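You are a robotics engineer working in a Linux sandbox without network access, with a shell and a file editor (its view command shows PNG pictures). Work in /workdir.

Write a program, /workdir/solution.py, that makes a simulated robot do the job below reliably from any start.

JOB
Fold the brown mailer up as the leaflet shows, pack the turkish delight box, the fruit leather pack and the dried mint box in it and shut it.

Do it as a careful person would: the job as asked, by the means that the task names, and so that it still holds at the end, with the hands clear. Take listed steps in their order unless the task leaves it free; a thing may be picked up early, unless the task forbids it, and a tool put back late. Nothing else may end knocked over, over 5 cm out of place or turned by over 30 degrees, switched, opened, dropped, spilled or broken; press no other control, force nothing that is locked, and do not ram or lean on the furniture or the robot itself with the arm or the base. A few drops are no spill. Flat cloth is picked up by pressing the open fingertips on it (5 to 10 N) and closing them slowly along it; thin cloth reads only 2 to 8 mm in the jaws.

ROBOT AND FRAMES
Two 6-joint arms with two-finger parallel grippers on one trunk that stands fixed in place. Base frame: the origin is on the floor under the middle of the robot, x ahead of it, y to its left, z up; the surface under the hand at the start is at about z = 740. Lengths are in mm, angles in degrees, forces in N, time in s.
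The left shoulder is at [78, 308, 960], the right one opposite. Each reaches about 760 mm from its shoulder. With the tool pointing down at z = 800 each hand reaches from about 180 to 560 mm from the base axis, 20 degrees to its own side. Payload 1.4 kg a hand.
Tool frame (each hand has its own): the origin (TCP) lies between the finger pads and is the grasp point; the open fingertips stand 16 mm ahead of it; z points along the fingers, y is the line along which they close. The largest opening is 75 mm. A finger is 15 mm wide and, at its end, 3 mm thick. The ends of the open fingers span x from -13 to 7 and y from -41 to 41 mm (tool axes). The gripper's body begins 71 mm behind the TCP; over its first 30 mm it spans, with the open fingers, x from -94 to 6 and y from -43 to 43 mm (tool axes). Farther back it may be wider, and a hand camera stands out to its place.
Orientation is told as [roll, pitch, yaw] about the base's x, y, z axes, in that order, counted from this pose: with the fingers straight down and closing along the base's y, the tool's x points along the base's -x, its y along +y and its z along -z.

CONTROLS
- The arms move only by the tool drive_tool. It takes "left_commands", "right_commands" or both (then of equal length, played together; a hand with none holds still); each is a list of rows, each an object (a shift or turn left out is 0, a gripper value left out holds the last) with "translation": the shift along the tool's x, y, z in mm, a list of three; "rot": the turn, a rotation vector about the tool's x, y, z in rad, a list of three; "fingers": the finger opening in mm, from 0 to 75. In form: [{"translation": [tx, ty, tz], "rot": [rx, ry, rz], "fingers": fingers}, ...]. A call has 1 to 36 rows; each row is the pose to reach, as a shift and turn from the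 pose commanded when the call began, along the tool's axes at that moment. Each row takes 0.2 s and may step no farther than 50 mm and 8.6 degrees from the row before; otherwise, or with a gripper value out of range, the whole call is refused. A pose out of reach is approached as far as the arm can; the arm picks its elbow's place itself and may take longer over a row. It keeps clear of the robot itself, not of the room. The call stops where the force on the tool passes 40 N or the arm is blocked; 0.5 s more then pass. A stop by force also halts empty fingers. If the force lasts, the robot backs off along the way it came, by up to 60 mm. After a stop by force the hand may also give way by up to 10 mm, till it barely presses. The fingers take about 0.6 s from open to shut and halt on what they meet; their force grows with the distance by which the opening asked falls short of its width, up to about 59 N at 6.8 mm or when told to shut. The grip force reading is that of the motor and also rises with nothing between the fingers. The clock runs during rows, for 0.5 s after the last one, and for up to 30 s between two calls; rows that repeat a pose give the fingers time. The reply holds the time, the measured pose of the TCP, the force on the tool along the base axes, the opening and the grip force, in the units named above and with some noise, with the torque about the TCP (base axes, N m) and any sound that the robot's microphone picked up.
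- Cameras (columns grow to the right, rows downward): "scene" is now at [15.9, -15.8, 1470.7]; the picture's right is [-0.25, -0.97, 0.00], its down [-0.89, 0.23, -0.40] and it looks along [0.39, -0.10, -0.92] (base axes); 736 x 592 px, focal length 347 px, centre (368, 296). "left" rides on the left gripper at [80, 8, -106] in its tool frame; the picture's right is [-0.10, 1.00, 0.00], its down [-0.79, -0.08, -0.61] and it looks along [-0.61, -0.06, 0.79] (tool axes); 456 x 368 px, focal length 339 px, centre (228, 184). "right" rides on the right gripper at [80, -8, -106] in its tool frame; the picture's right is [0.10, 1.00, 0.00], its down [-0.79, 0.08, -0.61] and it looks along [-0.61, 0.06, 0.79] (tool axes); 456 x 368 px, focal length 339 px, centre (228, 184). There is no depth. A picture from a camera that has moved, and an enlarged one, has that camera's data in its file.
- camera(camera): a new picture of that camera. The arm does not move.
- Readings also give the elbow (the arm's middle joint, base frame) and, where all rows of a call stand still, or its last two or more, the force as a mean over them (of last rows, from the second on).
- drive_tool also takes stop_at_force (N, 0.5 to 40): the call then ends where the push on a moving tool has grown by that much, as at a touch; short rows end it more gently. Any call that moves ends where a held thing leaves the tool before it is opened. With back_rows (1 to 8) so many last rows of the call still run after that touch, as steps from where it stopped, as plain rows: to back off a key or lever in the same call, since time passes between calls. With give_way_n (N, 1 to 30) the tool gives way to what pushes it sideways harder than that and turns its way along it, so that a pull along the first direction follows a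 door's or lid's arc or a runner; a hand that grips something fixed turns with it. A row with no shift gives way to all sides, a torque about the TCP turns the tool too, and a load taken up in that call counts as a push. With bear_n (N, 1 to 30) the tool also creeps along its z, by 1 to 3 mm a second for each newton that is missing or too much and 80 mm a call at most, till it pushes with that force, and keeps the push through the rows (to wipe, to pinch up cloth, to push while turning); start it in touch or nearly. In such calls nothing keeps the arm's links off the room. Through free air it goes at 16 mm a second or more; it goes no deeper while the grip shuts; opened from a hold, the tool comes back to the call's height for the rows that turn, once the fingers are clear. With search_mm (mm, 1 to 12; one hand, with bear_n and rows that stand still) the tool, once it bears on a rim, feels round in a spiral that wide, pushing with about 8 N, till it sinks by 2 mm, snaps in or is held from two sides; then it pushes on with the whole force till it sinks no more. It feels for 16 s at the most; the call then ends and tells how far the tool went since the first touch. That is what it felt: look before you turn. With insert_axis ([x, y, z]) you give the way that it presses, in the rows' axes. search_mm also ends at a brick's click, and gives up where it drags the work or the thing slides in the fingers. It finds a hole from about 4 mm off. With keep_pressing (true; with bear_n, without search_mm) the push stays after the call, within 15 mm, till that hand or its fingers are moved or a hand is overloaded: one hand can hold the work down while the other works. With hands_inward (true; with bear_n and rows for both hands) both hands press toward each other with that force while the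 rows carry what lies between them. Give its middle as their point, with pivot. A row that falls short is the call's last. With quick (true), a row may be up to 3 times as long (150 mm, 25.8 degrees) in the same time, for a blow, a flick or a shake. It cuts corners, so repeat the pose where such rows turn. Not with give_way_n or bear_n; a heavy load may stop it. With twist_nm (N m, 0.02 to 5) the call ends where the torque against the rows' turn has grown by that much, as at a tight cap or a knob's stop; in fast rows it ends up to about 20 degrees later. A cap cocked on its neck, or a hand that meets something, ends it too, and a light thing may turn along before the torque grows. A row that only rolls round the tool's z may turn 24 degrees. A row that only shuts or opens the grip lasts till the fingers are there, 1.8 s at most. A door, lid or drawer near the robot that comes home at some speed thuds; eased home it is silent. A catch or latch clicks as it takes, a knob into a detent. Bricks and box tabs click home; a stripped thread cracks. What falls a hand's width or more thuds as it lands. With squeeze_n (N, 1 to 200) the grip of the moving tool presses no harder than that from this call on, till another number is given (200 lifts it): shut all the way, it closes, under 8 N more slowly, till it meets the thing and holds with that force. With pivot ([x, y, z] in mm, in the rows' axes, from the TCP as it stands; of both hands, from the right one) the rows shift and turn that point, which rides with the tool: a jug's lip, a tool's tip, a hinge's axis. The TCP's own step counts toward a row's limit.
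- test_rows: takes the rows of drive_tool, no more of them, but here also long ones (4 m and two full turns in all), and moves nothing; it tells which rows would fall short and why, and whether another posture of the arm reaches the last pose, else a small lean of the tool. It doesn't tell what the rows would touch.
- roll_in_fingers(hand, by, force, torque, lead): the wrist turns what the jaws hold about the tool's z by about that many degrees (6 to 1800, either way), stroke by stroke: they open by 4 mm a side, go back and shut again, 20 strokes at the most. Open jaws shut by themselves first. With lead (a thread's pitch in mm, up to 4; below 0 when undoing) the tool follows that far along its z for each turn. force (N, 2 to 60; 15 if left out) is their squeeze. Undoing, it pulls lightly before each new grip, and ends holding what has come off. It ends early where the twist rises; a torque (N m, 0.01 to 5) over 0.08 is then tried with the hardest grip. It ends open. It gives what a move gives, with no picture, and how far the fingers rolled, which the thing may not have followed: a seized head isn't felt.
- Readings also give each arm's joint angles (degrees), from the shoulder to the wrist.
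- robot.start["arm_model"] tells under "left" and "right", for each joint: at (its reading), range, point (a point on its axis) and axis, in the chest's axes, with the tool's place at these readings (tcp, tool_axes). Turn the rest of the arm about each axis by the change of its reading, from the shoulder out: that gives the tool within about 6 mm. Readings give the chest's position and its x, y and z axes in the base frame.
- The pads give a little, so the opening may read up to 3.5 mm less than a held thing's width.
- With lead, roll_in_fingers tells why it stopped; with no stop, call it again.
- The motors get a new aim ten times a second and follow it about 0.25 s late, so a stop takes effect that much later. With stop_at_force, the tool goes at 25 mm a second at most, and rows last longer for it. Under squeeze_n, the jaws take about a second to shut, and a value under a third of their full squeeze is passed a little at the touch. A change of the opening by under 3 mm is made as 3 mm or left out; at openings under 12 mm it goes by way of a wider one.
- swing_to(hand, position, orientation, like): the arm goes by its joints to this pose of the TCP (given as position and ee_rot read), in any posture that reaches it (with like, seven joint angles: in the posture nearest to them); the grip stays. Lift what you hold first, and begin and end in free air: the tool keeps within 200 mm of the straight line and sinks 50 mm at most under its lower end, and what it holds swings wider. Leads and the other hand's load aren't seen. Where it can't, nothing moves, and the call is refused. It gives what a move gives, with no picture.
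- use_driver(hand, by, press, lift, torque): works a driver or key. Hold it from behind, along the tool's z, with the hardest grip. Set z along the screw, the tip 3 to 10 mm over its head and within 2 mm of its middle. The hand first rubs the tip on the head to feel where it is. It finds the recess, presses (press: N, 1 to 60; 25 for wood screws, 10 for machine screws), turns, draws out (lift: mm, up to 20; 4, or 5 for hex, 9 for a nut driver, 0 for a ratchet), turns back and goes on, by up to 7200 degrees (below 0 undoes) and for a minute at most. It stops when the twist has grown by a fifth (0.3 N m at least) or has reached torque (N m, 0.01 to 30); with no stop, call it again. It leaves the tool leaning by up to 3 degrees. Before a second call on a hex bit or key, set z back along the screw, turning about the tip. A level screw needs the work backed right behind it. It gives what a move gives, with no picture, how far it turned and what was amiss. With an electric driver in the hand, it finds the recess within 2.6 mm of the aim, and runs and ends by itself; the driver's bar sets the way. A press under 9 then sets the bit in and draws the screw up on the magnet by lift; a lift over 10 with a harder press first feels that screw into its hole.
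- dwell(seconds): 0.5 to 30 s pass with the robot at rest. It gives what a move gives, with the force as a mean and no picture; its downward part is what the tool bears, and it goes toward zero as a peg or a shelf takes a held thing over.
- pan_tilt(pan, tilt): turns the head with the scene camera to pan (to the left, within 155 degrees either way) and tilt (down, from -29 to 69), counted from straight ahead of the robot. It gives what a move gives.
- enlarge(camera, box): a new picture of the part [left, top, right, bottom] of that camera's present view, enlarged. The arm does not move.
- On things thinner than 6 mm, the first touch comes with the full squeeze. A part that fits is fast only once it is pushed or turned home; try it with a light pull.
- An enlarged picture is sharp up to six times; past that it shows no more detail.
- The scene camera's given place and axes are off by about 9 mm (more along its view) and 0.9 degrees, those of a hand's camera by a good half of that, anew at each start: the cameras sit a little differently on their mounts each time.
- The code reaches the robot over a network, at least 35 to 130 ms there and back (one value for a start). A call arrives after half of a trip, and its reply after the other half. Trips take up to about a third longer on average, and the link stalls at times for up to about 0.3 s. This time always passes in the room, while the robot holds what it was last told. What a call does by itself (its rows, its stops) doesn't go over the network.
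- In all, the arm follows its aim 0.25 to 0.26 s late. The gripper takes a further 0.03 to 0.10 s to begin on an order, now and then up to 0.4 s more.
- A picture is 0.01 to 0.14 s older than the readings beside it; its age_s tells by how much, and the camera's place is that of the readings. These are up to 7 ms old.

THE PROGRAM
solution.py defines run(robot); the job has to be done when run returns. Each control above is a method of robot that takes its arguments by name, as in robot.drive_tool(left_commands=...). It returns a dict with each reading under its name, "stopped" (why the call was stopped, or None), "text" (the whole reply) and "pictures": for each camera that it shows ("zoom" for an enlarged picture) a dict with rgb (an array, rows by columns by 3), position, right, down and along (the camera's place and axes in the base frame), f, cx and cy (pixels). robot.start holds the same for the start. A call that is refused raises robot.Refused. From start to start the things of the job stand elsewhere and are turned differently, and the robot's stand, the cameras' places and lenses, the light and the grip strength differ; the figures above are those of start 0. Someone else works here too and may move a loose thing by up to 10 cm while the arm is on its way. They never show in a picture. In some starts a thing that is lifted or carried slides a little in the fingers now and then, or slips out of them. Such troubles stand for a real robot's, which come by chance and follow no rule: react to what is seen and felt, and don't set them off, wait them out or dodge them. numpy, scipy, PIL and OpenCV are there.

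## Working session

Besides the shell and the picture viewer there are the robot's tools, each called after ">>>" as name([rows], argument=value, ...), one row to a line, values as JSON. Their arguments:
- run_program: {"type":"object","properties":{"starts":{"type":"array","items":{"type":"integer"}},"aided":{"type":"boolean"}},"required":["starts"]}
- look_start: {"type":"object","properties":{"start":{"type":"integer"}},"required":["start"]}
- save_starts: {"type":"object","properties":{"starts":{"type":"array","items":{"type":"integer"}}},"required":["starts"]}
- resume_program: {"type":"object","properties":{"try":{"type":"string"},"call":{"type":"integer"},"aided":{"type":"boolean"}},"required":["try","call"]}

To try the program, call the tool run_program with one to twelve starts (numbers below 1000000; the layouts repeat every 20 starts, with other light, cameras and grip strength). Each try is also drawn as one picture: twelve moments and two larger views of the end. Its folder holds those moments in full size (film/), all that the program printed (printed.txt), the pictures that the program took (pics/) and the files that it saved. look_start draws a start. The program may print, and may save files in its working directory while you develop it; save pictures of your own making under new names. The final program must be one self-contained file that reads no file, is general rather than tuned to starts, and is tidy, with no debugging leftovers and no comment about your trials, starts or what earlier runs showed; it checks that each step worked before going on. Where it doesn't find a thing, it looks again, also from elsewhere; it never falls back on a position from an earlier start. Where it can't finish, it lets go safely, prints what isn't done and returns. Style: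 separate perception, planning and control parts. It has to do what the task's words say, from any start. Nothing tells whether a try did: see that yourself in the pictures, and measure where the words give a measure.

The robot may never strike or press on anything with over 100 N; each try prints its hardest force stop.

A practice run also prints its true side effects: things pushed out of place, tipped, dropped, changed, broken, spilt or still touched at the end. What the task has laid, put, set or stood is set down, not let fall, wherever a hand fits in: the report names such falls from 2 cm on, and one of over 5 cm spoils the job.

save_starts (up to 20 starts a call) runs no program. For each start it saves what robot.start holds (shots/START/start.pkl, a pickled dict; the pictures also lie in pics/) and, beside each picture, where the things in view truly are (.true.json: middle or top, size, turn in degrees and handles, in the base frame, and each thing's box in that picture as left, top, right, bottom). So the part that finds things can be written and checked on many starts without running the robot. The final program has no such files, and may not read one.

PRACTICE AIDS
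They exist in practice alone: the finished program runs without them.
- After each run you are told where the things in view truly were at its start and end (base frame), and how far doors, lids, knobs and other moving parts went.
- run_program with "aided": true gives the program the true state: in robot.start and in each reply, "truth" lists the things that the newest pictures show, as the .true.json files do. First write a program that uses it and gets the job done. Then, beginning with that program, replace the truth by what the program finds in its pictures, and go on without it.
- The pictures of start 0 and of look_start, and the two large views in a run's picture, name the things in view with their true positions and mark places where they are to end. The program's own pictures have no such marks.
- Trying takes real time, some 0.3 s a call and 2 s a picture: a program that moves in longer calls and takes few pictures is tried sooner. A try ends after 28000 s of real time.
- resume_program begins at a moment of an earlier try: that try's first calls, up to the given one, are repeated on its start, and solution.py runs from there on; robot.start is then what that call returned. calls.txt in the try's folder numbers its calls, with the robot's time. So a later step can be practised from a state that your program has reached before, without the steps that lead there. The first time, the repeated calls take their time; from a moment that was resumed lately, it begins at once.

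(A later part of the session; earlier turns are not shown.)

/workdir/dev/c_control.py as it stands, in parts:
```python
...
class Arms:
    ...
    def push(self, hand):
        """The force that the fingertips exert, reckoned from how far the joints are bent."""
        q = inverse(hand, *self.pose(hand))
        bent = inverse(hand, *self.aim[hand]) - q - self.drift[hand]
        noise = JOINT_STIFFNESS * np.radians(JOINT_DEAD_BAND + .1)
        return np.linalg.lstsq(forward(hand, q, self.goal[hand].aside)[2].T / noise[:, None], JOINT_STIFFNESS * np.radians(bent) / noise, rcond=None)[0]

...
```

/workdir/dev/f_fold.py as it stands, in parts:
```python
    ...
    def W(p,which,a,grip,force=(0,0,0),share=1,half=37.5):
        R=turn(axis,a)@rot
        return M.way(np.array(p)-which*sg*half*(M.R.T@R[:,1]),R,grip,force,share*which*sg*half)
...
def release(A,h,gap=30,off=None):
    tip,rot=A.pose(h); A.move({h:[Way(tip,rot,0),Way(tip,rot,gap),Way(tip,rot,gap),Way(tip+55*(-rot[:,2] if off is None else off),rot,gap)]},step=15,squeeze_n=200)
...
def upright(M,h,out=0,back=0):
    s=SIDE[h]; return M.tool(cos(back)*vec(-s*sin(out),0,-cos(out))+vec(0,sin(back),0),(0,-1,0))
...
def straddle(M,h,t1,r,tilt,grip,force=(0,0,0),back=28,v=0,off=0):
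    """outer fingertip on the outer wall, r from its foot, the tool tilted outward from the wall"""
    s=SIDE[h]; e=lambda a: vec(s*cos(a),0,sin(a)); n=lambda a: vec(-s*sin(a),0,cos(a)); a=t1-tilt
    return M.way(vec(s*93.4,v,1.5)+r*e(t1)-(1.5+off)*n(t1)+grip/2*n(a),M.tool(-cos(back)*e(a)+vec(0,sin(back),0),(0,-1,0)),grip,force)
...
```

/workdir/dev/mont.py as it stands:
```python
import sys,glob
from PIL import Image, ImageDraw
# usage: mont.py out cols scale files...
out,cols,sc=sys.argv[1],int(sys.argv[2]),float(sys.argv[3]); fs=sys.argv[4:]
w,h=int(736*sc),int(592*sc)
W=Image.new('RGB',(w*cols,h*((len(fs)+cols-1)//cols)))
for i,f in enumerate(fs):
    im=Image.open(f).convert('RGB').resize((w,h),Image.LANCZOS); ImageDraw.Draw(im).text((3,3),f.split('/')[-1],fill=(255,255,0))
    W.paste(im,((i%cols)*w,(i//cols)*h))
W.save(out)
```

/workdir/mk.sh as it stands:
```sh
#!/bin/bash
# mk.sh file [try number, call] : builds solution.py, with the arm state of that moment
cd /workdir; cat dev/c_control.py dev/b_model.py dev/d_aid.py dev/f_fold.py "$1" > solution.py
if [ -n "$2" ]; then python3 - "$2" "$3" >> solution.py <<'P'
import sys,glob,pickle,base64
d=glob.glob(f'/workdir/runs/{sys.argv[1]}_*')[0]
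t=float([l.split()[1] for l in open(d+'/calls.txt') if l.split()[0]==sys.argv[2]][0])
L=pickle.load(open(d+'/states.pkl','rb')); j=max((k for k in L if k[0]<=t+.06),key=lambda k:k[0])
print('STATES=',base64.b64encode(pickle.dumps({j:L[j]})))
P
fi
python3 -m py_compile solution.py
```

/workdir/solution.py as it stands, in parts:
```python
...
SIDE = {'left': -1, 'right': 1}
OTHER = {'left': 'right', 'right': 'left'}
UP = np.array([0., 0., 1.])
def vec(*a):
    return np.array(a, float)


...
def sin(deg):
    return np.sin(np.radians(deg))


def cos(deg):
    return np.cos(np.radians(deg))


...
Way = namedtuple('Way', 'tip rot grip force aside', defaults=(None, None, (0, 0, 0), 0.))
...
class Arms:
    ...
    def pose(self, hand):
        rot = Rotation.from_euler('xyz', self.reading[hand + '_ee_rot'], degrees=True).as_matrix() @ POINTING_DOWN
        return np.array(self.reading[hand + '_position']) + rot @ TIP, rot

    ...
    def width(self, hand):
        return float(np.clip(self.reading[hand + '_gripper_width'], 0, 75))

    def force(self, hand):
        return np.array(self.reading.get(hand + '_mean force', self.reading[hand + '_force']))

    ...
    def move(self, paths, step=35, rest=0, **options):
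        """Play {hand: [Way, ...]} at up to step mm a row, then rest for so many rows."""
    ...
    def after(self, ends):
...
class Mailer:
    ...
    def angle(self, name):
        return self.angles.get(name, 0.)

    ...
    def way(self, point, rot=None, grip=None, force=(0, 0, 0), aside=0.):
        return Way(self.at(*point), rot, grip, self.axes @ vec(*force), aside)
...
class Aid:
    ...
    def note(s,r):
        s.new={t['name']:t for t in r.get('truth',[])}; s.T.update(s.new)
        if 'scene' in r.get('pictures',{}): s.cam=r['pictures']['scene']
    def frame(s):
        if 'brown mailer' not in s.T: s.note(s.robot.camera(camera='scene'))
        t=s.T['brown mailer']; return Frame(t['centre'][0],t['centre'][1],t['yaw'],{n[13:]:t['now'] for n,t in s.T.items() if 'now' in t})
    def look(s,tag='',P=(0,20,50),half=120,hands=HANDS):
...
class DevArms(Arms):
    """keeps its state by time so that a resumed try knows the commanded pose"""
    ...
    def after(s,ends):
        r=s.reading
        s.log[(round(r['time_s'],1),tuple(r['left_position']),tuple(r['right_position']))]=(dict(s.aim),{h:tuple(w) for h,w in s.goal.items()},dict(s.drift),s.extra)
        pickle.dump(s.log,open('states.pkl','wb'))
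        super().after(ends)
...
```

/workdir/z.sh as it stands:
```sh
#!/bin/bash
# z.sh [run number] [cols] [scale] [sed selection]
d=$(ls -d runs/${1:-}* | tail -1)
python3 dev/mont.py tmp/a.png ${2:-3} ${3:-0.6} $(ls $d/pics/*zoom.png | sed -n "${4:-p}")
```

```bash
cd /workdir; sed -n '/^def run/,/^STATES/p' runs/049*/solution.py | cut -c1-200 | head -12; cat runs/049*/printed.txt | cut -c1-260
cat > dev/x.py <<'E'
def run(robot):
    A=DevArms(robot); D=Aid(robot,A); M=D.frame(); h='right'; s=1; PALM=vec(6,0,-87)
    def L(t):
        D.note(robot.enlarge(camera='scene',box=[300,200,500,360])); M=D.frame()
        print(t,[round(M.angle('right '+k),1) for k in ('outer wall','wall top','inner wall')],A.width(h),A.reading['right_gripper_force'],A.force(h),'palm',M.inv(A.tip(h)+A.pose(h)[1]@PALM),round(A.reading['time_s'],1))
    def dwell(t):
        A.reading=robot.dwell(seconds=t); A.after({})
    tip,rot=A.goal[h][:2]; y=M.axes[:,0]; L('start')
    A.move({h:[Way(tip-4*UP,rot,0,-34*UP,PALM)]},step=20,rest=1); L('pressed')
    A.move({h:[A.goal[h]]},rest=3,squeeze_n=5); L(5)
    A.move({h:[A.goal[h]]},rest=3,squeeze_n=1)
    for k in range(6): L(k); dwell(1.5)
    tip,rot=A.pose(h); A.move({h:[Way(tip,rot,0),Way(tip+5*UP,rot,30)]},step=15); D.look('open',hands=[h])
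E
./mk.sh dev/x.py 049 273
```

```text
def run(robot):
    A=DevArms(robot); D=Aid(robot,A); M=D.frame(); h='right'; s=1; PALM=vec(6,0,-87)
    def L(t): D.look(t,hands=[h]); print('   palm',M.inv(A.tip(h)+A.pose(h)[1]@PALM),A.force(h),A.reading['right_gripper_force'])
    L('start'); tip,rot=A.pose(h); y=M.axes[:,0]
    for g in (37,28,20,14,0):
        try: A.move({h:[Way(tip+y*(37-max(g,10))/2-2*UP,rot,g,-20*UP,PALM)]},step=10,rest=3)
        except Failure: pass
        L(g)
    D.side(h)
    tip,rot=A.pose(h); A.move({h:[Way(tip,rot,0),Way(tip+5*UP,rot,30)]},step=15); D.look('open',hands=[h]); D.side(h)
STATES= b'gASVRAUAAAAAAAB9lEdAfMmZmZmZmkdAdpszMzMzM0dAV5mZmZmZmkdAiJ5mZmZmZoeUR0B3yAAAAAAAR8BRTMzMzMzNR0CIUmZmZmZmh5SHlCh9lCiMBGxlZnSUjBZudW1weS5fY29yZS5tdWx0aWFycmF5lIwMX3JlY29uc3RydWN0lJOUjAVudW1weZ
state 460.6 460.7 0.2
[start] B=85 lbe=87 lfe=82 liw=48 llw=1 lwt=3 riw=138 rlw=1 row=90 rwt=12 | [354.0, 6.0, 741.0] -83.0 0 | r:[78.  29.6 28. ] e[ 0.1 -2.3  4.5] w37.5 F[ -1.2   4.8 -10. ]
   palm [ 77.7 -40.9  79.3] [-4.  -3.1  9.6] 1.8
[37] B=85 lbe=87 lfe=82 liw=48 llw=1 lwt=3 riw=138 rlw=1 row=90 rwt=12 | [354.0, 6.0, 741.0] -83.0 0 | r:[78.  26.5 25.4] e[ 0.  -3.1 -0.6] w37.3 F[ -0.9   2.7 -24. ]
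   palm [ 77.9 -43.7  77.2] [ 0.3  1.  17.1] 0.7
[28] B=85 lbe=87 lfe=82 liw=48 llw=1 lwt=3 riw=134 rlw=1 row=90 rwt=23 | [354.0, 6.0, 741.0] -83.0 0 | r:[81.1 27.2 26. ] e[-1.3 -2.4  0. ] w28.6 F[ -1.2   3.  -25.9]
   palm [ 81.8 -43.4  77.2] [-0.9  1.1 18.3] 1.2
[20] B=85 lbe=87 lfe=82 liw=48 llw=1 lwt=3 riw=130 rlw=1 row=90 rwt=33 | [354.0, 6.0, 741.0] -83.0 0 | r:[83.7 26.7 25.4] e[-2.7 -2.9 -0.6] w20.5 F[  0.2   1.7 -22.7]
   palm [ 84.8 -43.7  76.8] [-0.5  2.5 15.6] 5.0
!!! stopped in row 3 (right hand): the held thing left the tool; the commanded pose is now the measured one ["right joints allow a turn about the tool's z of: [90.0, -150.0]", 'stopped in row 3 (right hand): the held thing left the tool; the commanded pose is 
[14] B=85 lbe=87 lfe=82 liw=48 llw=1 lwt=3 rfe=90 riw=124 row=90 rwt=50 | [356.0, 6.0, 742.0] -83.0 0 | r:[85.9 29.8 29.3] e[0. 0. 0.] w13.0 F[0. 0. 0.]
   palm [ 86.9 -39.9  78.9] [-0.4  3.1 13.5] 4.3
[0] B=85 lbe=87 lfe=82 liw=48 llw=1 lwt=3 rfe=90 riw=122 row=90 rwt=58 | [354.0, 6.0, 742.0] -83.0 0 | r:[89.3 27.3 23.4] e[-2.2 -2.3 -2.6] w8.4 F[ -0.1   1.1 -21.6]
   palm [ 90.  -42.8  75.3] [-1.6  1.9 14.4] 40.5
[open] B=85 lbe=87 lfe=82 liw=48 llw=1 lwt=3 rfe=89 riw=119 row=89 rwt=41 | [354.0, 5.0, 742.0] -83.0 0 | r:[81.6 28.1 29.8] e[-6.7  0.7  1.4] w30.5 F[0.8 0.5 0.5]
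```

>>> resume_program(try="049_start7", call=273, aided=true)

```text
start 7: the program ran to its end; ended at 493 s after 21 calls; force stops 0; side effects: parcel left back ear is still touched; parcel right inner is still touched; parcel right roll is still touched; picture: runs/055_start7/film.png
truly, at the start (base frame, mm): brown mailer middle [322.0, -32.0, 741.0], turned -76.0 degrees; turkish delight box middle [512.0, 265.0, 751.0], turned 23.0 degrees; brown mailer inside top [326.0, -31.0, 743.0], turned -76.0 degrees; fruit leather pack middle [563.0, 176.0, 749.0], turned 8.0 degrees; dried mint box middle [366.0, 329.0, 749.0], turned 113.0 degrees; brown mailer right outer wall middle [352.0, -155.0, 741.0], turned to -0.0 degrees (shut 90.0, open 0.0); brown mailer front wall middle [236.0, -53.0, 741.0], turned to 0.0 degrees (shut 90.0, open 0.0); brown mailer back wall middle [409.0, -11.0, 741.0], turned to -0.0 degrees (shut 90.0, open 0.0); brown mailer right front ear middle [265.0, -165.0, 741.0], turned to -0.0 degrees (shut 90.0, open 0.0); brown mailer right back ear middle [435.0, -123.0, 741.0], turned to 0.0 degrees (shut 90.0, open 0.0); brown mailer right wall top middle [361.0, -189.0, 741.0], turned to 0.0 degrees (shut 90.0, open 0.0); brown mailer right inner wall middle [369.0, -224.0, 741.0], turned to 0.0 degrees (shut 90.0, open 0.0); brown mailer left outer wall middle [293.0, 90.0, 741.0], turned to -0.0 degrees (shut 90.0, open 0.0); brown mailer left inner wall middle [276.0, 159.0, 741.0], turned to 0.0 degrees (shut 90.0, open 0.0); brown mailer left front ear middle [210.0, 59.0, 741.0], turned to -0.0 degrees (shut 90.0, open 0.0); brown mailer left back ear middle [380.0, 100.0, 741.0], turned to 0.0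 degrees (shut 90.0, open 0.0)
truly, at the end (base frame, mm): brown mailer middle [354.0, 4.0, 741.0], turned -82.0 degrees; turkish delight box middle [511.0, 266.0, 751.0], turned 23.0 degrees; brown mailer inside top [358.0, 5.0, 743.0], turned -82.0 degrees; fruit leather pack middle [568.0, 221.0, 749.0], turned 1.0 degrees; dried mint box middle [366.0, 329.0, 749.0], turned 113.0 degrees; brown mailer right inner wall middle [365.0, -73.0, 781.0], turned to 112.9 degrees (shut 90.0, open 0.0); brown mailer right outer wall middle [367.0, -89.0, 774.0], turned to 89.0 degrees (shut 90.0, open 0.0); brown mailer left back ear middle [376.0, 100.0, 775.0], turned to 86.0 degrees (shut 90.0, open 0.0); brown mailer right wall top middle [367.0, -87.0, 809.0], turned to 47.4 degrees (shut 90.0, open 0.0); brown mailer right front ear middle [333.0, -90.0, 774.0], turned to 89.4 degrees (shut 90.0, open 0.0); brown mailer left front ear middle [309.0, 92.0, 774.0], turned to 82.4 degrees (shut 90.0, open 0.0); brown mailer left outer wall middle [337.0, 129.0, 742.0], turned to 0.2 degrees (shut 90.0, open 0.0); brown mailer left wall top middle [333.0, 165.0, 742.0], turned to 3.1 degrees (shut 90.0, open 0.0); brown mailer left lid wing middle [407.0, 118.0, 861.0], turned to 1.3 degrees (shut 90.0, open 0.0); brown mailer back wall middle [413.0, 12.0, 774.0], turned to 84.5 degrees (shut 90.0, open 0.0); brown mailer left inner wall middle [330.0, 188.0, 767.0], turned to 48.2 degrees (shut 90.0, open 0.0)
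truly, parts that move: brown mailer right outer wall turns from 90 (shut) to 0 (open) degrees: -0 at the start, -0 to 90.4 on the way, 89 at the end; brown mailer front wall turns from 90 (shut) to 0 (open) degrees: 0 at the start, 0 to 0 on the way, 0 at the end; brown mailer back wall turns from 90 (shut) to 0 (open) degrees: -0 at the start, -0 to 84.7 on the way, 84.5 at the end; brown mailer right front ear turns from 90 (shut) to 0 (open) degrees: -0 at the start, -0 to 89.9 on the way, 89.4 at the end; brown mailer right back ear turns from 90 (shut) to 0 (open) degrees: 0 at the start, 0 to 0 on the way, 0 at the end; brown mailer right wall top turns from 90 (shut) to 0 (open) degrees: 0 at the start, 0 to 60.1 on the way, 47.4 at the end; brown mailer right inner wall turns from 90 (shut) to 0 (open) degrees: 0 at the start, 0 to 121.7 on the way, 112.9 at the end; brown mailer left outer wall turns from 90 (shut) to 0 (open) degrees: -0 at the start, -0 to 0.2 on the way, 0.2 at the end
state 471.1 471.2 0.3
start [90.4, 57.8, 121.7] 8.4 40.6 [-0.9  1.3 13.3] palm [ 90.1 -42.5  75.6] 471.2
pressed [90.4, 58.7, 120.8] 8.4 40.2 [-3.8  0.3 33.6] palm [ 92.4 -47.3  69.2] 472.9
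5 [90.4, 58.9, 120.6] 8.4 40.0 [-3.7  0.7 33.5] palm [ 91.6 -48.9  69.1] 474.4
0 [90.4, 59.1, 120.4] 8.4 40.8 [-3.2  0.8 33.4] palm [ 91.7 -48.9  69.1] 476.0
1 [90.4, 59.3, 120.3] 8.4 40.4 [-3.1  0.8 33.8] palm [ 91.8 -48.8  69.1] 478.2
2 [90.4, 59.5, 120.1] 8.4 41.1 [-3.   0.8 34. ] palm [ 91.8 -48.7  69.1] 480.4
3 [90.4, 59.6, 119.9] 8.4 40.5 [-2.9  0.8 34.1] palm [ 91.8 -48.7  69.1] 482.6
4 [90.4, 59.8, 119.8] 8.4 40.6 [-2.9  0.5 34. ] palm [ 92.  -48.6  69.1] 484.8
5 [90.4, 59.9, 119.7] 8.4 39.8 [-2.8  0.6 33.9] palm [ 92.  -48.6  69. ] 487.0
[open] B=84 lbe=86 lfe=82 liw=48 llw=1 lwt=3 rfe=89 riw=113 row=89 rwt=47 | [354.0, 4.0, 741.0] -82.0 0 | r:[82.4 26.2 26.9] e[-8.3  5.1  5.8] w30.5 F[ 1.2 -0.7  0.9]
```

```bash
cd /workdir; cat > dev/x.py <<'E'
def run(robot):
    A=DevArms(robot); D=Aid(robot,A); M=D.frame(); h='right'; s=1; PALM=vec(6,0,-87)
    def L(t):
        D.note(robot.enlarge(camera='scene',box=[300,200,500,360])); M=D.frame()
        print(t,[round(M.angle('right '+k),1) for k in ('outer wall','wall top','inner wall')],A.width(h),A.reading['right_gripper_force'],A.force(h),'palm',M.inv(A.tip(h)+A.pose(h)[1]@PALM),round(A.reading['time_s'],1))
    def dwell(t):
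        A.reading=robot.dwell(seconds=t); A.after({})
    tip,rot=A.goal[h][:2]; y=M.axes[:,0]; L('start')
    A.move({h:[Way(tip-4*UP,rot,0,-32*UP,PALM)]},step=20,rest=1); L('pressed')
    A.move({h:[Way(tip-4*UP-2*y,rot,14,-32*UP,PALM)]},rest=3); L(14); dwell(3); L(14)
    A.move({h:[Way(tip-4*UP,rot,0,-32*UP,PALM)]},rest=3,squeeze_n=6)
    for k in range(5): L(k); dwell(1.5)
    tip,rot=A.pose(h); A.move({h:[Way(tip,rot,0),Way(tip+5*UP,rot,30)]},step=15); D.look('open',hands=[h])
E
./mk.sh dev/x.py 049 273
```

```text
(no output)
```

>>> resume_program(try="049_start7", call=273, aided=true)

```text
start 7: the program ran to its end; ended at 494 s after 21 calls; force stops 0; side effects: parcel left back ear is still touched; parcel right inner is still touched; parcel right roll is still touched; picture: runs/056_start7/film.png
truly, at the start (base frame, mm): brown mailer middle [322.0, -32.0, 741.0], turned -76.0 degrees; turkish delight box middle [512.0, 265.0, 751.0], turned 23.0 degrees; brown mailer inside top [326.0, -31.0, 743.0], turned -76.0 degrees; fruit leather pack middle [563.0, 176.0, 749.0], turned 8.0 degrees; dried mint box middle [366.0, 329.0, 749.0], turned 113.0 degrees; brown mailer right outer wall middle [352.0, -155.0, 741.0], turned to -0.0 degrees (shut 90.0, open 0.0); brown mailer front wall middle [236.0, -53.0, 741.0], turned to 0.0 degrees (shut 90.0, open 0.0); brown mailer back wall middle [409.0, -11.0, 741.0], turned to -0.0 degrees (shut 90.0, open 0.0); brown mailer right front ear middle [265.0, -165.0, 741.0], turned to -0.0 degrees (shut 90.0, open 0.0); brown mailer right back ear middle [435.0, -123.0, 741.0], turned to 0.0 degrees (shut 90.0, open 0.0); brown mailer right wall top middle [361.0, -189.0,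 741.0], turned to 0.0 degrees (shut 90.0, open 0.0); brown mailer right inner wall middle [369.0, -224.0, 741.0], turned to 0.0 degrees (shut 90.0, open 0.0); brown mailer left outer wall middle [293.0, 90.0, 741.0], turned to -0.0 degrees (shut 90.0, open 0.0); brown mailer left inner wall middle [276.0, 159.0, 741.0], turned to 0.0 degrees (shut 90.0, open 0.0); brown mailer left front ear middle [210.0, 59.0, 741.0], turned to -0.0 degrees (shut 90.0, open 0.0); brown mailer left back ear middle [380.0, 100.0, 741.0], turned to 0.0 degrees (shut 90.0, open 0.0)
truly, at the end (base frame, mm): brown mailer middle [354.0, 5.0, 741.0], turned -82.0 degrees; turkish delight box middle [511.0, 266.0, 751.0], turned 23.0 degrees; brown mailer inside top [358.0, 6.0, 743.0], turned -82.0 degrees; fruit leather pack middle [568.0, 221.0, 749.0], turned 1.0 degrees; dried mint box middle [366.0, 329.0, 749.0], turned 113.0 degrees; brown mailer right inner wall middle [364.0, -72.0, 780.0], turned to 105.0 degrees (shut 90.0, open 0.0); brown mailer right outer wall middle [366.0, -88.0, 774.0], turned to 88.8 degrees (shut 90.0, open 0.0); brown mailer left back ear middle [376.0, 100.0, 775.0], turned to 86.3 degrees (shut 90.0, open 0.0); brown mailer right wall top middle [366.0, -86.0, 809.0], turned to 56.3 degrees (shut 90.0, open 0.0); brown mailer right front ear middle [333.0, -89.0, 774.0], turned to 89.4 degrees (shut 90.0, open 0.0); brown mailer left front ear middle [308.0, 93.0, 774.0], turned to 82.4 degrees (shut 90.0, open 0.0); brown mailer left outer wall middle [337.0, 130.0, 742.0], turned to 0.2 degrees (shut 90.0, open 0.0); brown mailer left wall top middle [333.0, 165.0, 742.0], turned to 3.1 degrees (shut 90.0, open 0.0); brown mailer left lid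 wing middle [407.0, 119.0, 861.0], turned to 1.3 degrees (shut 90.0, open 0.0); brown mailer back wall middle [413.0, 13.0, 774.0], turned to 84.5 degrees (shut 90.0, open 0.0); brown mailer left inner wall middle [330.0, 188.0, 767.0], turned to 48.2 degrees (shut 90.0, open 0.0)
truly, parts that move: brown mailer right outer wall turns from 90 (shut) to 0 (open) degrees: -0 at the start, -0 to 90.4 on the way, 88.8 at the end; brown mailer front wall turns from 90 (shut) to 0 (open) degrees: 0 at the start, 0 to 0 on the way, 0 at the end; brown mailer back wall turns from 90 (shut) to 0 (open) degrees: -0 at the start, -0 to 84.7 on the way, 84.5 at the end; brown mailer right front ear turns from 90 (shut) to 0 (open) degrees: -0 at the start, -0 to 89.9 on the way, 89.4 at the end; brown mailer right back ear turns from 90 (shut) to 0 (open) degrees: 0 at the start, 0 to 0 on the way, 0 at the end; brown mailer right wall top turns from 90 (shut) to 0 (open) degrees: 0 at the start, 0 to 71.8 on the way, 56.3 at the end; brown mailer right inner wall turns from 90 (shut) to 0 (open) degrees: 0 at the start, 0 to 121.7 on the way, 105 at the end; brown mailer left outer wall turns from 90 (shut) to 0 (open) degrees: -0 at the start, -0 to 0.2 on the way, 0.2 at the end
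state 471.1 471.2 0.3
start [90.4, 57.8, 121.7] 8.4 40.6 [-0.9  1.3 13.3] palm [ 90.1 -42.5  75.6] 471.2
pressed [90.4, 58.6, 120.9] 8.4 40.1 [-2.3  2.1 31.5] palm [ 92.6 -47.1  69.4] 472.7
14 [89.5, 71.8, 102.7] 14.3 0.1 [-3.7 -0.4 32.5] palm [ 88.8 -48.6  68. ] 474.4
14 [89.5, 71.5, 102.9] 14.3 0.1 [-2.9 -0.4 31.8] palm [ 88.7 -48.6  68. ] 478.1
0 [89.6, 70.8, 104.3] 12.7 5.8 [-1.6  3.3 30.8] palm [ 90.  -48.7  68.4] 480.1
1 [89.6, 70.7, 104.5] 12.7 5.6 [-1.4  2.6 31.5] palm [ 90.  -48.7  68.4] 482.3
2 [89.6, 70.6, 104.6] 12.7 4.9 [-1.6  2.1 31.4] palm [ 90.1 -48.7  68.4] 484.5
3 [89.6, 70.6, 104.7] 12.7 5.3 [-1.6  1.6 31.3] palm [ 90.2 -48.7  68.4] 486.8
4 [89.6, 70.5, 104.9] 12.7 4.3 [-1.5  1.5 31.4] palm [ 90.2 -48.7  68.4] 489.0
[open] B=84 lbe=86 lfe=82 liw=48 llw=1 lwt=3 rfe=89 riw=105 row=89 rwt=56 | [354.0, 5.0, 741.0] -82.0 0 | r:[83.1 25.6 26.9] e[-7.   4.4  6.1] w30.0 F[ 0.8  0.4 -0.9]
```

```bash
cd /workdir; cat > dev/x.py <<'E'
def run(robot):
    A=DevArms(robot); D=Aid(robot,A); M=D.frame(); h='right'; s=1; PALM=vec(6,0,-87)
    def L(t):
        D.note(robot.enlarge(camera='scene',box=[300,200,500,360])); M=D.frame()
        print(t,[round(M.angle('right '+k),1) for k in ('outer wall','wall top','inner wall')],A.width(h),A.reading['right_gripper_force'],A.force(h),'palm',M.inv(A.tip(h)+A.pose(h)[1]@PALM),round(A.reading['time_s'],1))
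    def dwell(t):
        A.reading=robot.dwell(seconds=t); A.after({})
    tip,rot=A.goal[h][:2]; y=M.axes[:,0]; L('start')
    A.move({h:[Way(tip,rot,0,-14*UP,PALM),Way(tip-y,rot,13,-14*UP,PALM)]},rest=2); L(13)
    A.move({h:[Way(tip,rot,0,-14*UP,PALM)]},rest=5,squeeze_n=3); L('light')
    for f in (22,28,34):
        A.move({h:[Way(tip-(f-14)/5*UP,rot,0,-f*UP,PALM)]},step=10,rest=3); L(f)
    for k in range(4): dwell(1.5); L(k)
    tip,rot=A.pose(h); A.move({h:[Way(tip,rot,0),Way(tip+5*UP,rot,30)]},step=15); D.look('open',hands=[h])
E
./mk.sh dev/x.py 049 273
```

```text
(no output)
```

>>> resume_program(try="049_start7", call=273, aided=true)

```text
start 7: the program ran to its end; ended at 493 s after 22 calls; force stops 0; side effects: parcel left back ear is still touched; parcel right roll is still touched; picture: runs/057_start7/film.png
truly, at the start (base frame, mm): brown mailer middle [322.0, -32.0, 741.0], turned -76.0 degrees; turkish delight box middle [512.0, 265.0, 751.0], turned 23.0 degrees; brown mailer inside top [326.0, -31.0, 743.0], turned -76.0 degrees; fruit leather pack middle [563.0, 176.0, 749.0], turned 8.0 degrees; dried mint box middle [366.0, 329.0, 749.0], turned 113.0 degrees; brown mailer right outer wall middle [352.0, -155.0, 741.0], turned to -0.0 degrees (shut 90.0, open 0.0); brown mailer front wall middle [236.0, -53.0, 741.0], turned to 0.0 degrees (shut 90.0, open 0.0); brown mailer back wall middle [409.0, -11.0, 741.0], turned to -0.0 degrees (shut 90.0, open 0.0); brown mailer right front ear middle [265.0, -165.0, 741.0], turned to -0.0 degrees (shut 90.0, open 0.0); brown mailer right back ear middle [435.0, -123.0, 741.0], turned to 0.0 degrees (shut 90.0, open 0.0); brown mailer right wall top middle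 [361.0, -189.0, 741.0], turned to 0.0 degrees (shut 90.0, open 0.0); brown mailer right inner wall middle [369.0, -224.0, 741.0], turned to 0.0 degrees (shut 90.0, open 0.0); brown mailer left outer wall middle [293.0, 90.0, 741.0], turned to -0.0 degrees (shut 90.0, open 0.0); brown mailer left inner wall middle [276.0, 159.0, 741.0], turned to 0.0 degrees (shut 90.0, open 0.0); brown mailer left front ear middle [210.0, 59.0, 741.0], turned to -0.0 degrees (shut 90.0, open 0.0); brown mailer left back ear middle [380.0, 100.0, 741.0], turned to 0.0 degrees (shut 90.0, open 0.0)
truly, at the end (base frame, mm): brown mailer middle [354.0, 5.0, 742.0], turned -82.0 degrees; turkish delight box middle [511.0, 266.0, 751.0], turned 23.0 degrees; brown mailer inside top [358.0, 5.0, 743.0], turned -82.0 degrees; fruit leather pack middle [568.0, 221.0, 749.0], turned 1.0 degrees; dried mint box middle [366.0, 329.0, 749.0], turned 113.0 degrees; brown mailer right inner wall middle [366.0, -81.0, 775.0], turned to 93.7 degrees (shut 90.0, open 0.0); brown mailer right outer wall middle [367.0, -88.0, 774.0], turned to 89.5 degrees (shut 90.0, open 0.0); brown mailer left back ear middle [376.0, 100.0, 775.0], turned to 86.1 degrees (shut 90.0, open 0.0); brown mailer right wall top middle [367.0, -85.0, 807.0], turned to 85.7 degrees (shut 90.0, open 0.0); brown mailer right front ear middle [334.0, -89.0, 774.0], turned to 89.5 degrees (shut 90.0, open 0.0); brown mailer left front ear middle [309.0, 93.0, 774.0], turned to 82.4 degrees (shut 90.0, open 0.0); brown mailer left outer wall middle [338.0, 130.0, 742.0], turned to 0.2 degrees (shut 90.0, open 0.0); brown mailer left wall top middle [333.0, 165.0, 742.0], turned to 3.1 degrees (shut 90.0, open 0.0); brown mailer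 left lid wing middle [407.0, 119.0, 861.0], turned to 1.3 degrees (shut 90.0, open 0.0); brown mailer left inner wall middle [330.0, 188.0, 767.0], turned to 48.2 degrees (shut 90.0, open 0.0); brown mailer back wall middle [413.0, 13.0, 774.0], turned to 84.6 degrees (shut 90.0, open 0.0)
truly, parts that move: brown mailer right outer wall turns from 90 (shut) to 0 (open) degrees: -0 at the start, -0 to 90.4 on the way, 89.5 at the end; brown mailer front wall turns from 90 (shut) to 0 (open) degrees: 0 at the start, 0 to 0 on the way, 0 at the end; brown mailer back wall turns from 90 (shut) to 0 (open) degrees: -0 at the start, -0 to 84.7 on the way, 84.6 at the end; brown mailer right front ear turns from 90 (shut) to 0 (open) degrees: -0 at the start, -0 to 89.9 on the way, 89.5 at the end; brown mailer right back ear turns from 90 (shut) to 0 (open) degrees: 0 at the start, 0 to 0 on the way, 0 at the end; brown mailer right wall top turns from 90 (shut) to 0 (open) degrees: 0 at the start, 0 to 86.2 on the way, 85.7 at the end; brown mailer right inner wall turns from 90 (shut) to 0 (open) degrees: 0 at the start, 0 to 121.7 on the way, 93.7 at the end; brown mailer left outer wall turns from 90 (shut) to 0 (open) degrees: -0 at the start, -0 to 0.2 on the way, 0.2 at the end
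state 471.1 471.2 0.3
start [90.4, 57.8, 121.7] 8.4 40.6 [-0.9  1.3 13.3] palm [ 90.1 -42.5  75.6] 471.2
13 [90.1, 59.5, 116.0] 13.2 0.2 [-0.6  0.1 12.4] palm [ 88.5 -41.7  75.9] 472.8
light [90.2, 63.6, 116.2] 9.2 2.7 [-0.4  1.7 12.6] palm [ 89.9 -41.8  75.6] 474.8
22 [89.9, 70.4, 109.7] 9.2 3.0 [-3.6  0.7 23.8] palm [ 91.2 -44.7  72.6] 476.7
28 [89.8, 74.1, 106.0] 9.2 3.4 [-2.8  2.5 25.9] palm [ 92.5 -47.   68.5] 478.6
   >> ['heard: click, click']
34 [89.6, 82.4, 98.0] 9.2 3.2 [-2.4  2.7 32.3] palm [ 91.8 -49.1  66.8] 480.5
0 [89.6, 82.9, 97.4] 9.5 3.5 [-2.1  2.4 31. ] palm [ 91.  -48.9  66.8] 482.7
1 [89.6, 83.8, 96.6] 9.5 3.9 [-1.7  2.5 30.5] palm [ 91.  -48.9  66.7] 485.0
2 [89.6, 84.9, 95.5] 9.5 3.8 [-1.6  2.3 30.5] palm [ 91.1 -48.9  66.6] 487.2
3 [89.6, 86.2, 94.2] 9.5 4.3 [-1.6  2.4 30.1] palm [ 91.1 -48.8  66.5] 489.4
[open] B=85 lbe=86 lfe=82 liw=48 llw=1 lwt=3 rfe=90 riw=94 row=90 rwt=86 | [354.0, 5.0, 742.0] -82.0 0 | r:[87.4 24.1 22.6] e[-4.6  3.8  4.3] w30.0 F[ 0.8 -0.7  1.2]
```

```bash
cd /workdir
tail -8 runs/057*/calls.txt; sed -n '/^def run/,/^STATES/p' runs/048*/solution.py | cut -c1-220 | head -14;  sed -n '/^def run/,/^STATES/p' runs/042*/solution.py | cut -c1-220 | head -14; cat runs/048*/printed.txt | cut -c1-250
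cat >> dev/f_fold.py <<'E'
PALM=vec(6,0,-87)
def outer_wall2(A,D,M,h,v=-25,lift=45):
    s=SIDE[h]; o=OTHER[h]; R=upright(M,h,40); W=lambda u,z,f=(0,0,0),R=R: M.way((s*u,v,z),R,0,f); G=A.goal[o]._replace(aside=0.)
    A.move({o:[G._replace(tip=G.tip+lift*UP,force=UP)]},step=15)
    A.move({h:[W(270,130),W(230,22),W(160,20)]}); D.look('under',hands=[h])
    e=lambda a: vec(s*cos(a),0,sin(a)); n=lambda a: vec(-s*sin(a),0,cos(a)); H=vec(s*93.4,v,1.5)
    f=lambda a: .2*np.radians(.365*a+7.6)/.055*n(a)
    A.move({h:[W(145,22,f(30))],o:[G._replace(force=-8*UP)]},step=12); D.look('down',hands=[h])
    S=np.arange(40,93,7.5)
    A.move({h:[M.way(H+52*e(a)-4.5*n(a),upright(M,h,40-(a-40)*.4),0,f(a)) for a in S],o:[G._replace(force=-8*UP-M.axes@f(a)*vec(.5,.5,0)) for a in S]},step=15)
    A.robot.dwell(seconds=5); D.look('up',hands=[h])
    A.move({h:[M.way(H+52*e(55)-4.5*n(55),R,0),W(175,45),W(230,120)],o:[G._replace(force=-8*UP)]},step=20)
E
```

```text
288 485.1 s enlarge
289 487.2 s dwell
290 487.3 s enlarge
291 489.4 s dwell
292 489.5 s enlarge
293 492.5 s drive_tool
294 492.6 s camera
295 492.8 s enlarge
def run(robot):
    A=DevArms(robot); D=Aid(robot,A); M=D.frame(); h='right'; s=1; PALM=vec(6,0,-87)
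    t=46; n=lambda a: vec(-s*sin(a),0,cos(a)); W=lambda *a,back=40,**k: straddle(M,h,*a,back=back,v=32,**k)
    P=W(t,50,25,54,off=8); z=M.axes@vec(s*cos(t-10),0,sin(t-10))
    A.move({h:[P._replace(tip=P.tip+90*z+30*UP),P._replace(tip=P.tip+45*z)]})
    A.move({h:[P,W(t,50,25,50)]},step=12)
    A.move({h:[W(a,50,25,50,1.2*(a-t)/40*n(a)) for a in np.linspace(t,90,6)]},step=12)
    A.move({h:[W(90,42,12,45,n(90),back=44),W(90,30,2,38,-2*UP,back=50)]},step=8); D.look('down',hands=[h])
    for r,f in ((22,4),(17,8),(14,14),(12,20),(11,26)):
        A.move({h:[W(90,r,0,36,-f*UP,back=50)._replace(aside=PALM)]},step=10,rest=2); D.look(f,hands=[h]); print('   palm',M.inv(A.tip(h)+A.pose(h)[1]@PALM),A.force(h),A.reading['right_gripper_force'])
    D.side(h)
    for g in (22,14,0):
        A.move({h:[W(90,r,0,max(g,10),-f*UP,back=50)._replace(aside=PALM,grip=g)]},step=10,rest=2); D.look(('g',g),hands=[h])
    D.side(h)
def run(robot):
    A=DevArms(robot); D=Aid(robot,A); M=D.frame()
    an=anchor(A,M,'left',48,40); G=Frame(362,-10,-90,M.angles); carry(A,an,between(raised(M,8),raised(G,8),3),1); carry(A,an,[G],8)
    M=D.look('moved',hands=[])
    press_flat(A,D,M,'right',90,84,30,27,22,1.2,1.5); M=D.look('free',hands=[])
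    press_flat(A,D,M,'right',165,0,42,38,22,1.2,1.5); M=D.look('free',hands=[])
    outer_wall(A,D,M,an,'right'); M=D.look('free',hands=[])
    release(A,'left',off=UP); A.move({'left':[M.way((-60,-40,130)),M.way((-110,80,130),upright(M,'left'))]}); M=D.look('free',hands=[])
    g,N=back_wall(A,D,M); M=D.look('held',hands=['left'])
    roll_over(A,D,M,'right')
STATES= b'gASV/wQAAAAAAAB9lEdAdgZmZmZmZkdAdJ5mZmZmZkdAcjAAAAAAAEdAjO2ZmZmZmoeUR0B0kAAAAAAAR8ByKzMzMzMzR0CM8zMzMzMzh5SHlCh9lCiMBGxlZnSUjBZudW1weS5fY29yZS5tdWx0aWFycmF5lIwMX3JlY29uc3RydWN0lJOUjAVudW1weZSMB25kYXJyYXmUk5RLAI
state 449.8 449.9 1.3
[down] B=85 lbe=87 lfe=82 liw=48 llw=1 lwt=3 rfe=90 riw=137 row=90 rwt=10 | [354.0, 6.0, 741.0] -83.0 0 | r:[74.9 28.8 30.2] e[-2.  -3.1 -2. ] w37.3 F[ 0.5  0.6 -2.1]
[4] B=85 lbe=87 lfe=82 liw=48 llw=1 lwt=3 riw=138 rlw=1 row=90 rwt=12 | [354.0, 6.0, 741.0] -83.0 0 | r:[77.9 29.4 28. ] e[ 0.  -2.5  4.5] w37.5 F[ -1.2   4.8 -10. ]
   palm [ 76.7 -41.   79.3] [-5.  -3.  10.9] 1.7
[8] B=85 lbe=86 lfe=82 liw=48 llw=1 lwt=3 riw=138 rlw=1 row=90 rwt=13 | [354.0, 6.0, 741.0] -83.0 0 | r:[78.2 29.9 27.6] e[ 0.3 -2.   9.1] w37.5 F[ -3.3   9.1 -21. ]
   palm [ 76.3 -41.   78.3] [-7.6 -3.2 19.7] 1.5
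[14] B=85 F=86 lbe=86 lfe=82 liw=48 llw=1 lwt=3 riw=137 rlw=1 rwt=14 | [354.0, 6.0, 741.0] -82.0 0 | r:[79.1 28.6 27. ] e[ 0.7 -1.9 11.5] w37.5 F[ -4.6  11.9 -32.8]
   palm [ 76.3 -41.5  76.8] [-10.8  -2.6  28.7] 1.5
[20] B=85 F=86 lbe=86 lfe=82 liw=48 llw=1 lwt=3 riw=137 rlw=1 rwt=14 | [354.0, 6.0, 741.0] -82.0 0 | r:[80.2 26.5 22.8] e[ 1.7 -4.   9.3] w37.5 F[ -4.4  12.2 -38.8]
   palm [ 76.9 -43.1  73.2] [-9.6 -3.  32.7] 1.9
!!! stopped in row 4 (right hand): the force on the tool passed its limit at 42 N (the readings are from after the stop); the commanded pose is now the measured one ["right joints allow a turn about the tool's z of: [90.0, -150.0]", 'stops so far: 1,
Traceback (most recent call last):
  File "solution.py", line 533, in run
    A.move({h:[W(90,r,0,36,-f*UP,back=50)._replace(aside=PALM)]},step=10,rest=2); D.look(f,hands=[h]); print('   palm',M.inv(A.tip(h)+A.pose(h)[1]@PALM),A.force(h),A.reading['right_gripper_force'])
    ~~~~~~^^^^^^^^^^^^^^^^^^^^^^^^^^^^^^^^^^^^^^^^^^^^^^^^^^^^^^^^^^^^^^^^^^^^^^
  File "solution.py", line 213, in move
    self.after(ends)
    ~~~~~~~~~~^^^^^^
  File "solution.py", line 341, in after
    super().after(ends)
    ~~~~~~~~~~~~~^^^^^^
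  File "solution.py", line 222, in after
    raise Failure('stopped')
<run_path>.Failure: stopped
```

```bash
cd /workdir; cat >> dev/f_fold.py <<'E'
def soft(A,paths,**k):
    try: A.move(paths,**k)
    except Failure:
        if 'left the tool' not in A.reading['stopped']: raise
        A.move(paths,**k)
def roll_over(A,D,M,h,t):
    s=SIDE[h]; n=lambda a: vec(-s*sin(a),0,cos(a)); W=lambda *a,back=40,**k: straddle(M,h,*a,back=back,v=32,**k)
    P=W(t,50,25,54,off=8); z=M.axes@vec(s*cos(t-10),0,sin(t-10))
    A.move({h:[P._replace(tip=P.tip+90*z+30*UP),P._replace(tip=P.tip+45*z)]})
    A.move({h:[P,W(t,50,25,50)]},step=12); D.look('on',hands=[h])
    A.move({h:[W(a,50,25,50,1.2*(a-t)/40*n(a)) for a in np.linspace(t,90,6)]},step=12); D.look('up',hands=[h])
    A.move({h:[W(90,42,12,45,n(90),back=44),W(90,32,2,38,n(90),back=50)]},step=8); D.look('down',hands=[h])
    soft(A,{h:[W(90,32,0,10,back=50),W(90,32,0,10,back=50)._replace(grip=0)]},step=8,rest=8); D.look('shut',hands=[h])
def latch(A,D,M,h):
    def L(t):
        D.note(A.robot.enlarge(camera='scene',box=[250,200,500,400])); M=D.frame()
        print(t,[round(M.angle(h+' '+k),1) for k in ('outer wall','wall top','inner wall')],A.width(h),A.force(h),'palm',M.inv(A.tip(h)+A.pose(h)[1]@PALM),A.push(h)[2].round())
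    tip,rot=A.pose(h)
    A.move({h:[Way(tip,rot,13),Way(tip-7*UP,rot,13,-8*UP,PALM)]},step=5,rest=2); L('open')
    A.move({h:[Way(A.tip(h),rot,13,-14*UP,PALM)]},step=10,rest=1); L(14)
    A.move({h:[Way(A.tip(h),rot,0,-14*UP,PALM)]},rest=5,squeeze_n=3); L('light')
    for f in (24,30,34,35,36,36):
        A.move({h:[Way(A.tip(h)-UP,A.pose(h)[1],0,-f*UP,PALM)]},step=10,rest=6); L(f)
        if 'click' in A.reading['text']: break
    A.move({h:[Way(A.tip(h)+5*UP,A.pose(h)[1],0,-8*UP)]},step=15); L('off')
E
cat > dev/x.py <<'E'
def run(robot):
    A=DevArms(robot); D=Aid(robot,A); M=D.frame(); h='right'
    tip,rot=A.pose(h); A.move({h:[Way(tip+8*UP,rot,0,-6*UP),Way(tip+8*UP,rot,14,-6*UP)]},step=15)
    A.move({h:[Way(*A.pose(h),0,-2*UP)]},rest=3,squeeze_n=200); print(A.reading['right_gripper_force'])
    release(A,'left',24); M=D.look('free')
    outer_wall2(A,D,M,'left'); M=D.look('free',hands=[])
    roll_over(A,D,M,'left',M.angle('left outer wall')-2)
    latch(A,D,M,'left')
E
./mk.sh dev/x.py 057 292
```

```text
(no output)
```

>>> resume_program(try="057_start7", call=292, aided=true)

```text
start 7: the program crashed; ended at 514 s after 15 calls; force stops 0; side effects: parcel right side is still touched; parcel right inner is still touched; parcel right roll is still touched; picture: runs/058_start7/film.png
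truly, at the start (base frame, mm): brown mailer middle [322.0, -32.0, 741.0], turned -76.0 degrees; turkish delight box middle [512.0, 265.0, 751.0], turned 23.0 degrees; brown mailer inside top [326.0, -31.0, 743.0], turned -76.0 degrees; fruit leather pack middle [563.0, 176.0, 749.0], turned 8.0 degrees; dried mint box middle [366.0, 329.0, 749.0], turned 113.0 degrees; brown mailer right outer wall middle [352.0, -155.0, 741.0], turned to -0.0 degrees (shut 90.0, open 0.0); brown mailer front wall middle [236.0, -53.0, 741.0], turned to 0.0 degrees (shut 90.0, open 0.0); brown mailer back wall middle [409.0, -11.0, 741.0], turned to -0.0 degrees (shut 90.0, open 0.0); brown mailer right front ear middle [265.0, -165.0, 741.0], turned to -0.0 degrees (shut 90.0, open 0.0); brown mailer right back ear middle [435.0, -123.0, 741.0], turned to 0.0 degrees (shut 90.0, open 0.0); brown mailer right wall top middle [361.0, -189.0, 741.0], turned to 0.0 degrees (shut 90.0, open 0.0); brown mailer right inner wall middle [369.0, -224.0, 741.0], turned to 0.0 degrees (shut 90.0, open 0.0); brown mailer left outer wall middle [293.0, 90.0, 741.0], turned to -0.0 degrees (shut 90.0, open 0.0); brown mailer left inner wall middle [276.0, 159.0, 741.0], turned to 0.0 degrees (shut 90.0, open 0.0); brown mailer left front ear middle [210.0, 59.0, 741.0], turned to -0.0 degrees (shut 90.0, open 0.0); brown mailer left back ear middle [380.0, 100.0, 741.0], turned to 0.0 degrees (shut 90.0, open 0.0)
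truly, at the end (base frame, mm): brown mailer middle [345.0, -3.0, 745.0], turned -81.0 degrees; turkish delight box middle [511.0, 266.0, 751.0], turned 23.0 degrees; brown mailer inside top [349.0, -2.0, 747.0], turned -81.0 degrees; fruit leather pack middle [568.0, 221.0, 749.0], turned 1.0 degrees; dried mint box middle [366.0, 329.0, 749.0], turned 113.0 degrees; brown mailer right outer wall middle [360.0, -96.0, 774.0], turned to 89.9 degrees (shut 90.0, open 0.0); brown mailer right inner wall middle [359.0, -90.0, 775.0], turned to 95.6 degrees (shut 90.0, open 0.0); brown mailer right wall top middle [360.0, -94.0, 807.0], turned to 84.9 degrees (shut 90.0, open 0.0); brown mailer right front ear middle [327.0, -98.0, 774.0], turned to 89.5 degrees (shut 90.0, open 0.0); brown mailer back wall middle [404.0, 6.0, 778.0], turned to 83.7 degrees (shut 90.0, open 0.0); brown mailer left inner wall middle [317.0, 167.0, 794.0], turned to 48.8 degrees (shut 90.0, open 0.0); brown mailer right lid wing middle [431.0, -101.0, 860.0], turned to 1.1 degrees (shut 90.0, open 0.0); brown mailer front wall middle [288.0, -13.0, 778.0], turned to 87.6 degrees (shut 90.0, open 0.0); brown mailer left wall top middle [319.0, 156.0, 762.0], turned to 16.1 degrees (shut 90.0, open 0.0); brown mailer lid middle [415.0, 4.0, 864.0], turned to -0.3 degrees (shut 90.0, open 0.0); brown mailer left lid wing middle [397.0, 108.0, 869.0], turned to 1.3 degrees (shut 90.0, open 0.0)
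truly, parts that move: brown mailer right outer wall turns from 90 (shut) to 0 (open) degrees: -0 at the start, -0 to 90.4 on the way, 89.9 at the end; brown mailer front wall turns from 90 (shut) to 0 (open) degrees: 0 at the start, 0 to 87.6 on the way, 87.6 at the end; brown mailer back wall turns from 90 (shut) to 0 (open) degrees: -0 at the start, -0 to 85.1 on the way, 83.7 at the end; brown mailer right front ear turns from 90 (shut) to 0 (open) degrees: -0 at the start, -0 to 90 on the way, 89.5 at the end; brown mailer right back ear turns from 90 (shut) to 0 (open) degrees: 0 at the start, 0 to 0 on the way, 0 at the end; brown mailer right wall top turns from 90 (shut) to 0 (open) degrees: 0 at the start, 0 to 87.6 on the way, 84.9 at the end; brown mailer right inner wall turns from 90 (shut) to 0 (open) degrees: 0 at the start, 0 to 121.7 on the way, 95.6 at the end; brown mailer left outer wall turns from 90 (shut) to 0 (open) degrees: -0 at the start, -0 to 20 on the way, 7.2 at the end
state 489.4 489.5 0.1
54.8
[free] B=85 F=88 lbe=70 lfe=82 llw=1 rfe=90 riw=94 rlw=1 row=90 rwt=86 | [348.0, 3.0, 742.0] -83.0 0 | l:[-79.2  11.8  91.9] e[10.  12.3 13.8] w24.0 F[-0.4 -1.  -2.6] r:[88.6 25.9 20.5] e[1.1 0.7 0.3] w8.9 F[ 0.5 -1.5  0.4]
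[under] B=85 F=88 lbe=56 lfe=82 liw=62 low=2 lwt=6 rfe=90 riw=94 rlw=1 row=90 rwt=86 | [345.0, -3.0, 783.0] -82.0 1 | l:[-154.5   -3.6   24.9] e[11.4 14.8  4.9] w0.0 F[-10.6  -3.2   3.3]
[down] B=85 F=88 lbe=56 lfe=82 liw=50 low=13 lwt=8 rfe=90 riw=94 rlw=1 row=90 rwt=87 | [346.0, -4.0, 749.0] -82.0 4 | l:[-150.5   -4.6   19. ] e[ 1.5 14.9 -3. ] w0.0 F[-6.9 -3.3  7. ]
[up] B=83 F=88 lbe=64 lfe=82 liw=50 low=20 lwt=33 rfe=90 riw=94 rlw=1 row=90 rwt=87 | [345.0, -5.0, 751.0] -81.0 6 | l:[-153.3   -2.9   35.2] e[-49.5  14.6 -18.5] w0.0 F[13.3 -5.3  3.8]
[free] B=84 F=88 liw=49 llw=1 low=7 lwt=16 rfe=90 riw=96 rlw=1 row=90 rwt=85 | [345.0, -3.0, 745.0] -81.0 2 |
Traceback (most recent call last):
  File "solution.py", line 567, in run
    roll_over(A,D,M,'left',M.angle('left outer wall')-2)
    ~~~~~~~~~^^^^^^^^^^^^^^^^^^^^^^^^^^^^^^^^^^^^^^^^^^^
  File "solution.py", line 544, in roll_over
    A.move({h:[P._replace(tip=P.tip+90*z+30*UP),P._replace(tip=P.tip+45*z)]})
    ~~~~~~^^^^^^^^^^^^^^^^^^^^^^^^^^^^^^^^^^^^^^^^^^^^^^^^^^^^^^^^^^^^^^^^^^^
  File "solution.py", line 199, in move
    aims = {hand: self._aims(hand, self._steps(hand, path, step)) for hand, path in paths.items()}
                  ~~~~~~~~~~^^^^^^^^^^^^^^^^^^^^^^^^^^^^^^^^^^^^^
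  File "solution.py", line 185, in _aims
    q = inverse(hand, way.tip, reachable(hand, way.tip, way.rot))
                               ~~~~~~~~~^^^^^^^^^^^^^^^^^^^^^^^^
  File "solution.py", line 118, in reachable
    raise Failure('a place is out of reach of the %s hand: %s' % (hand, np.round(tip)))
<run_path>.Failure: a place is out of reach of the left hand: [328. 238. 803.]
```

```bash
cd /workdir; ./z.sh 058 3 0.7
```

```text
(no output)
```

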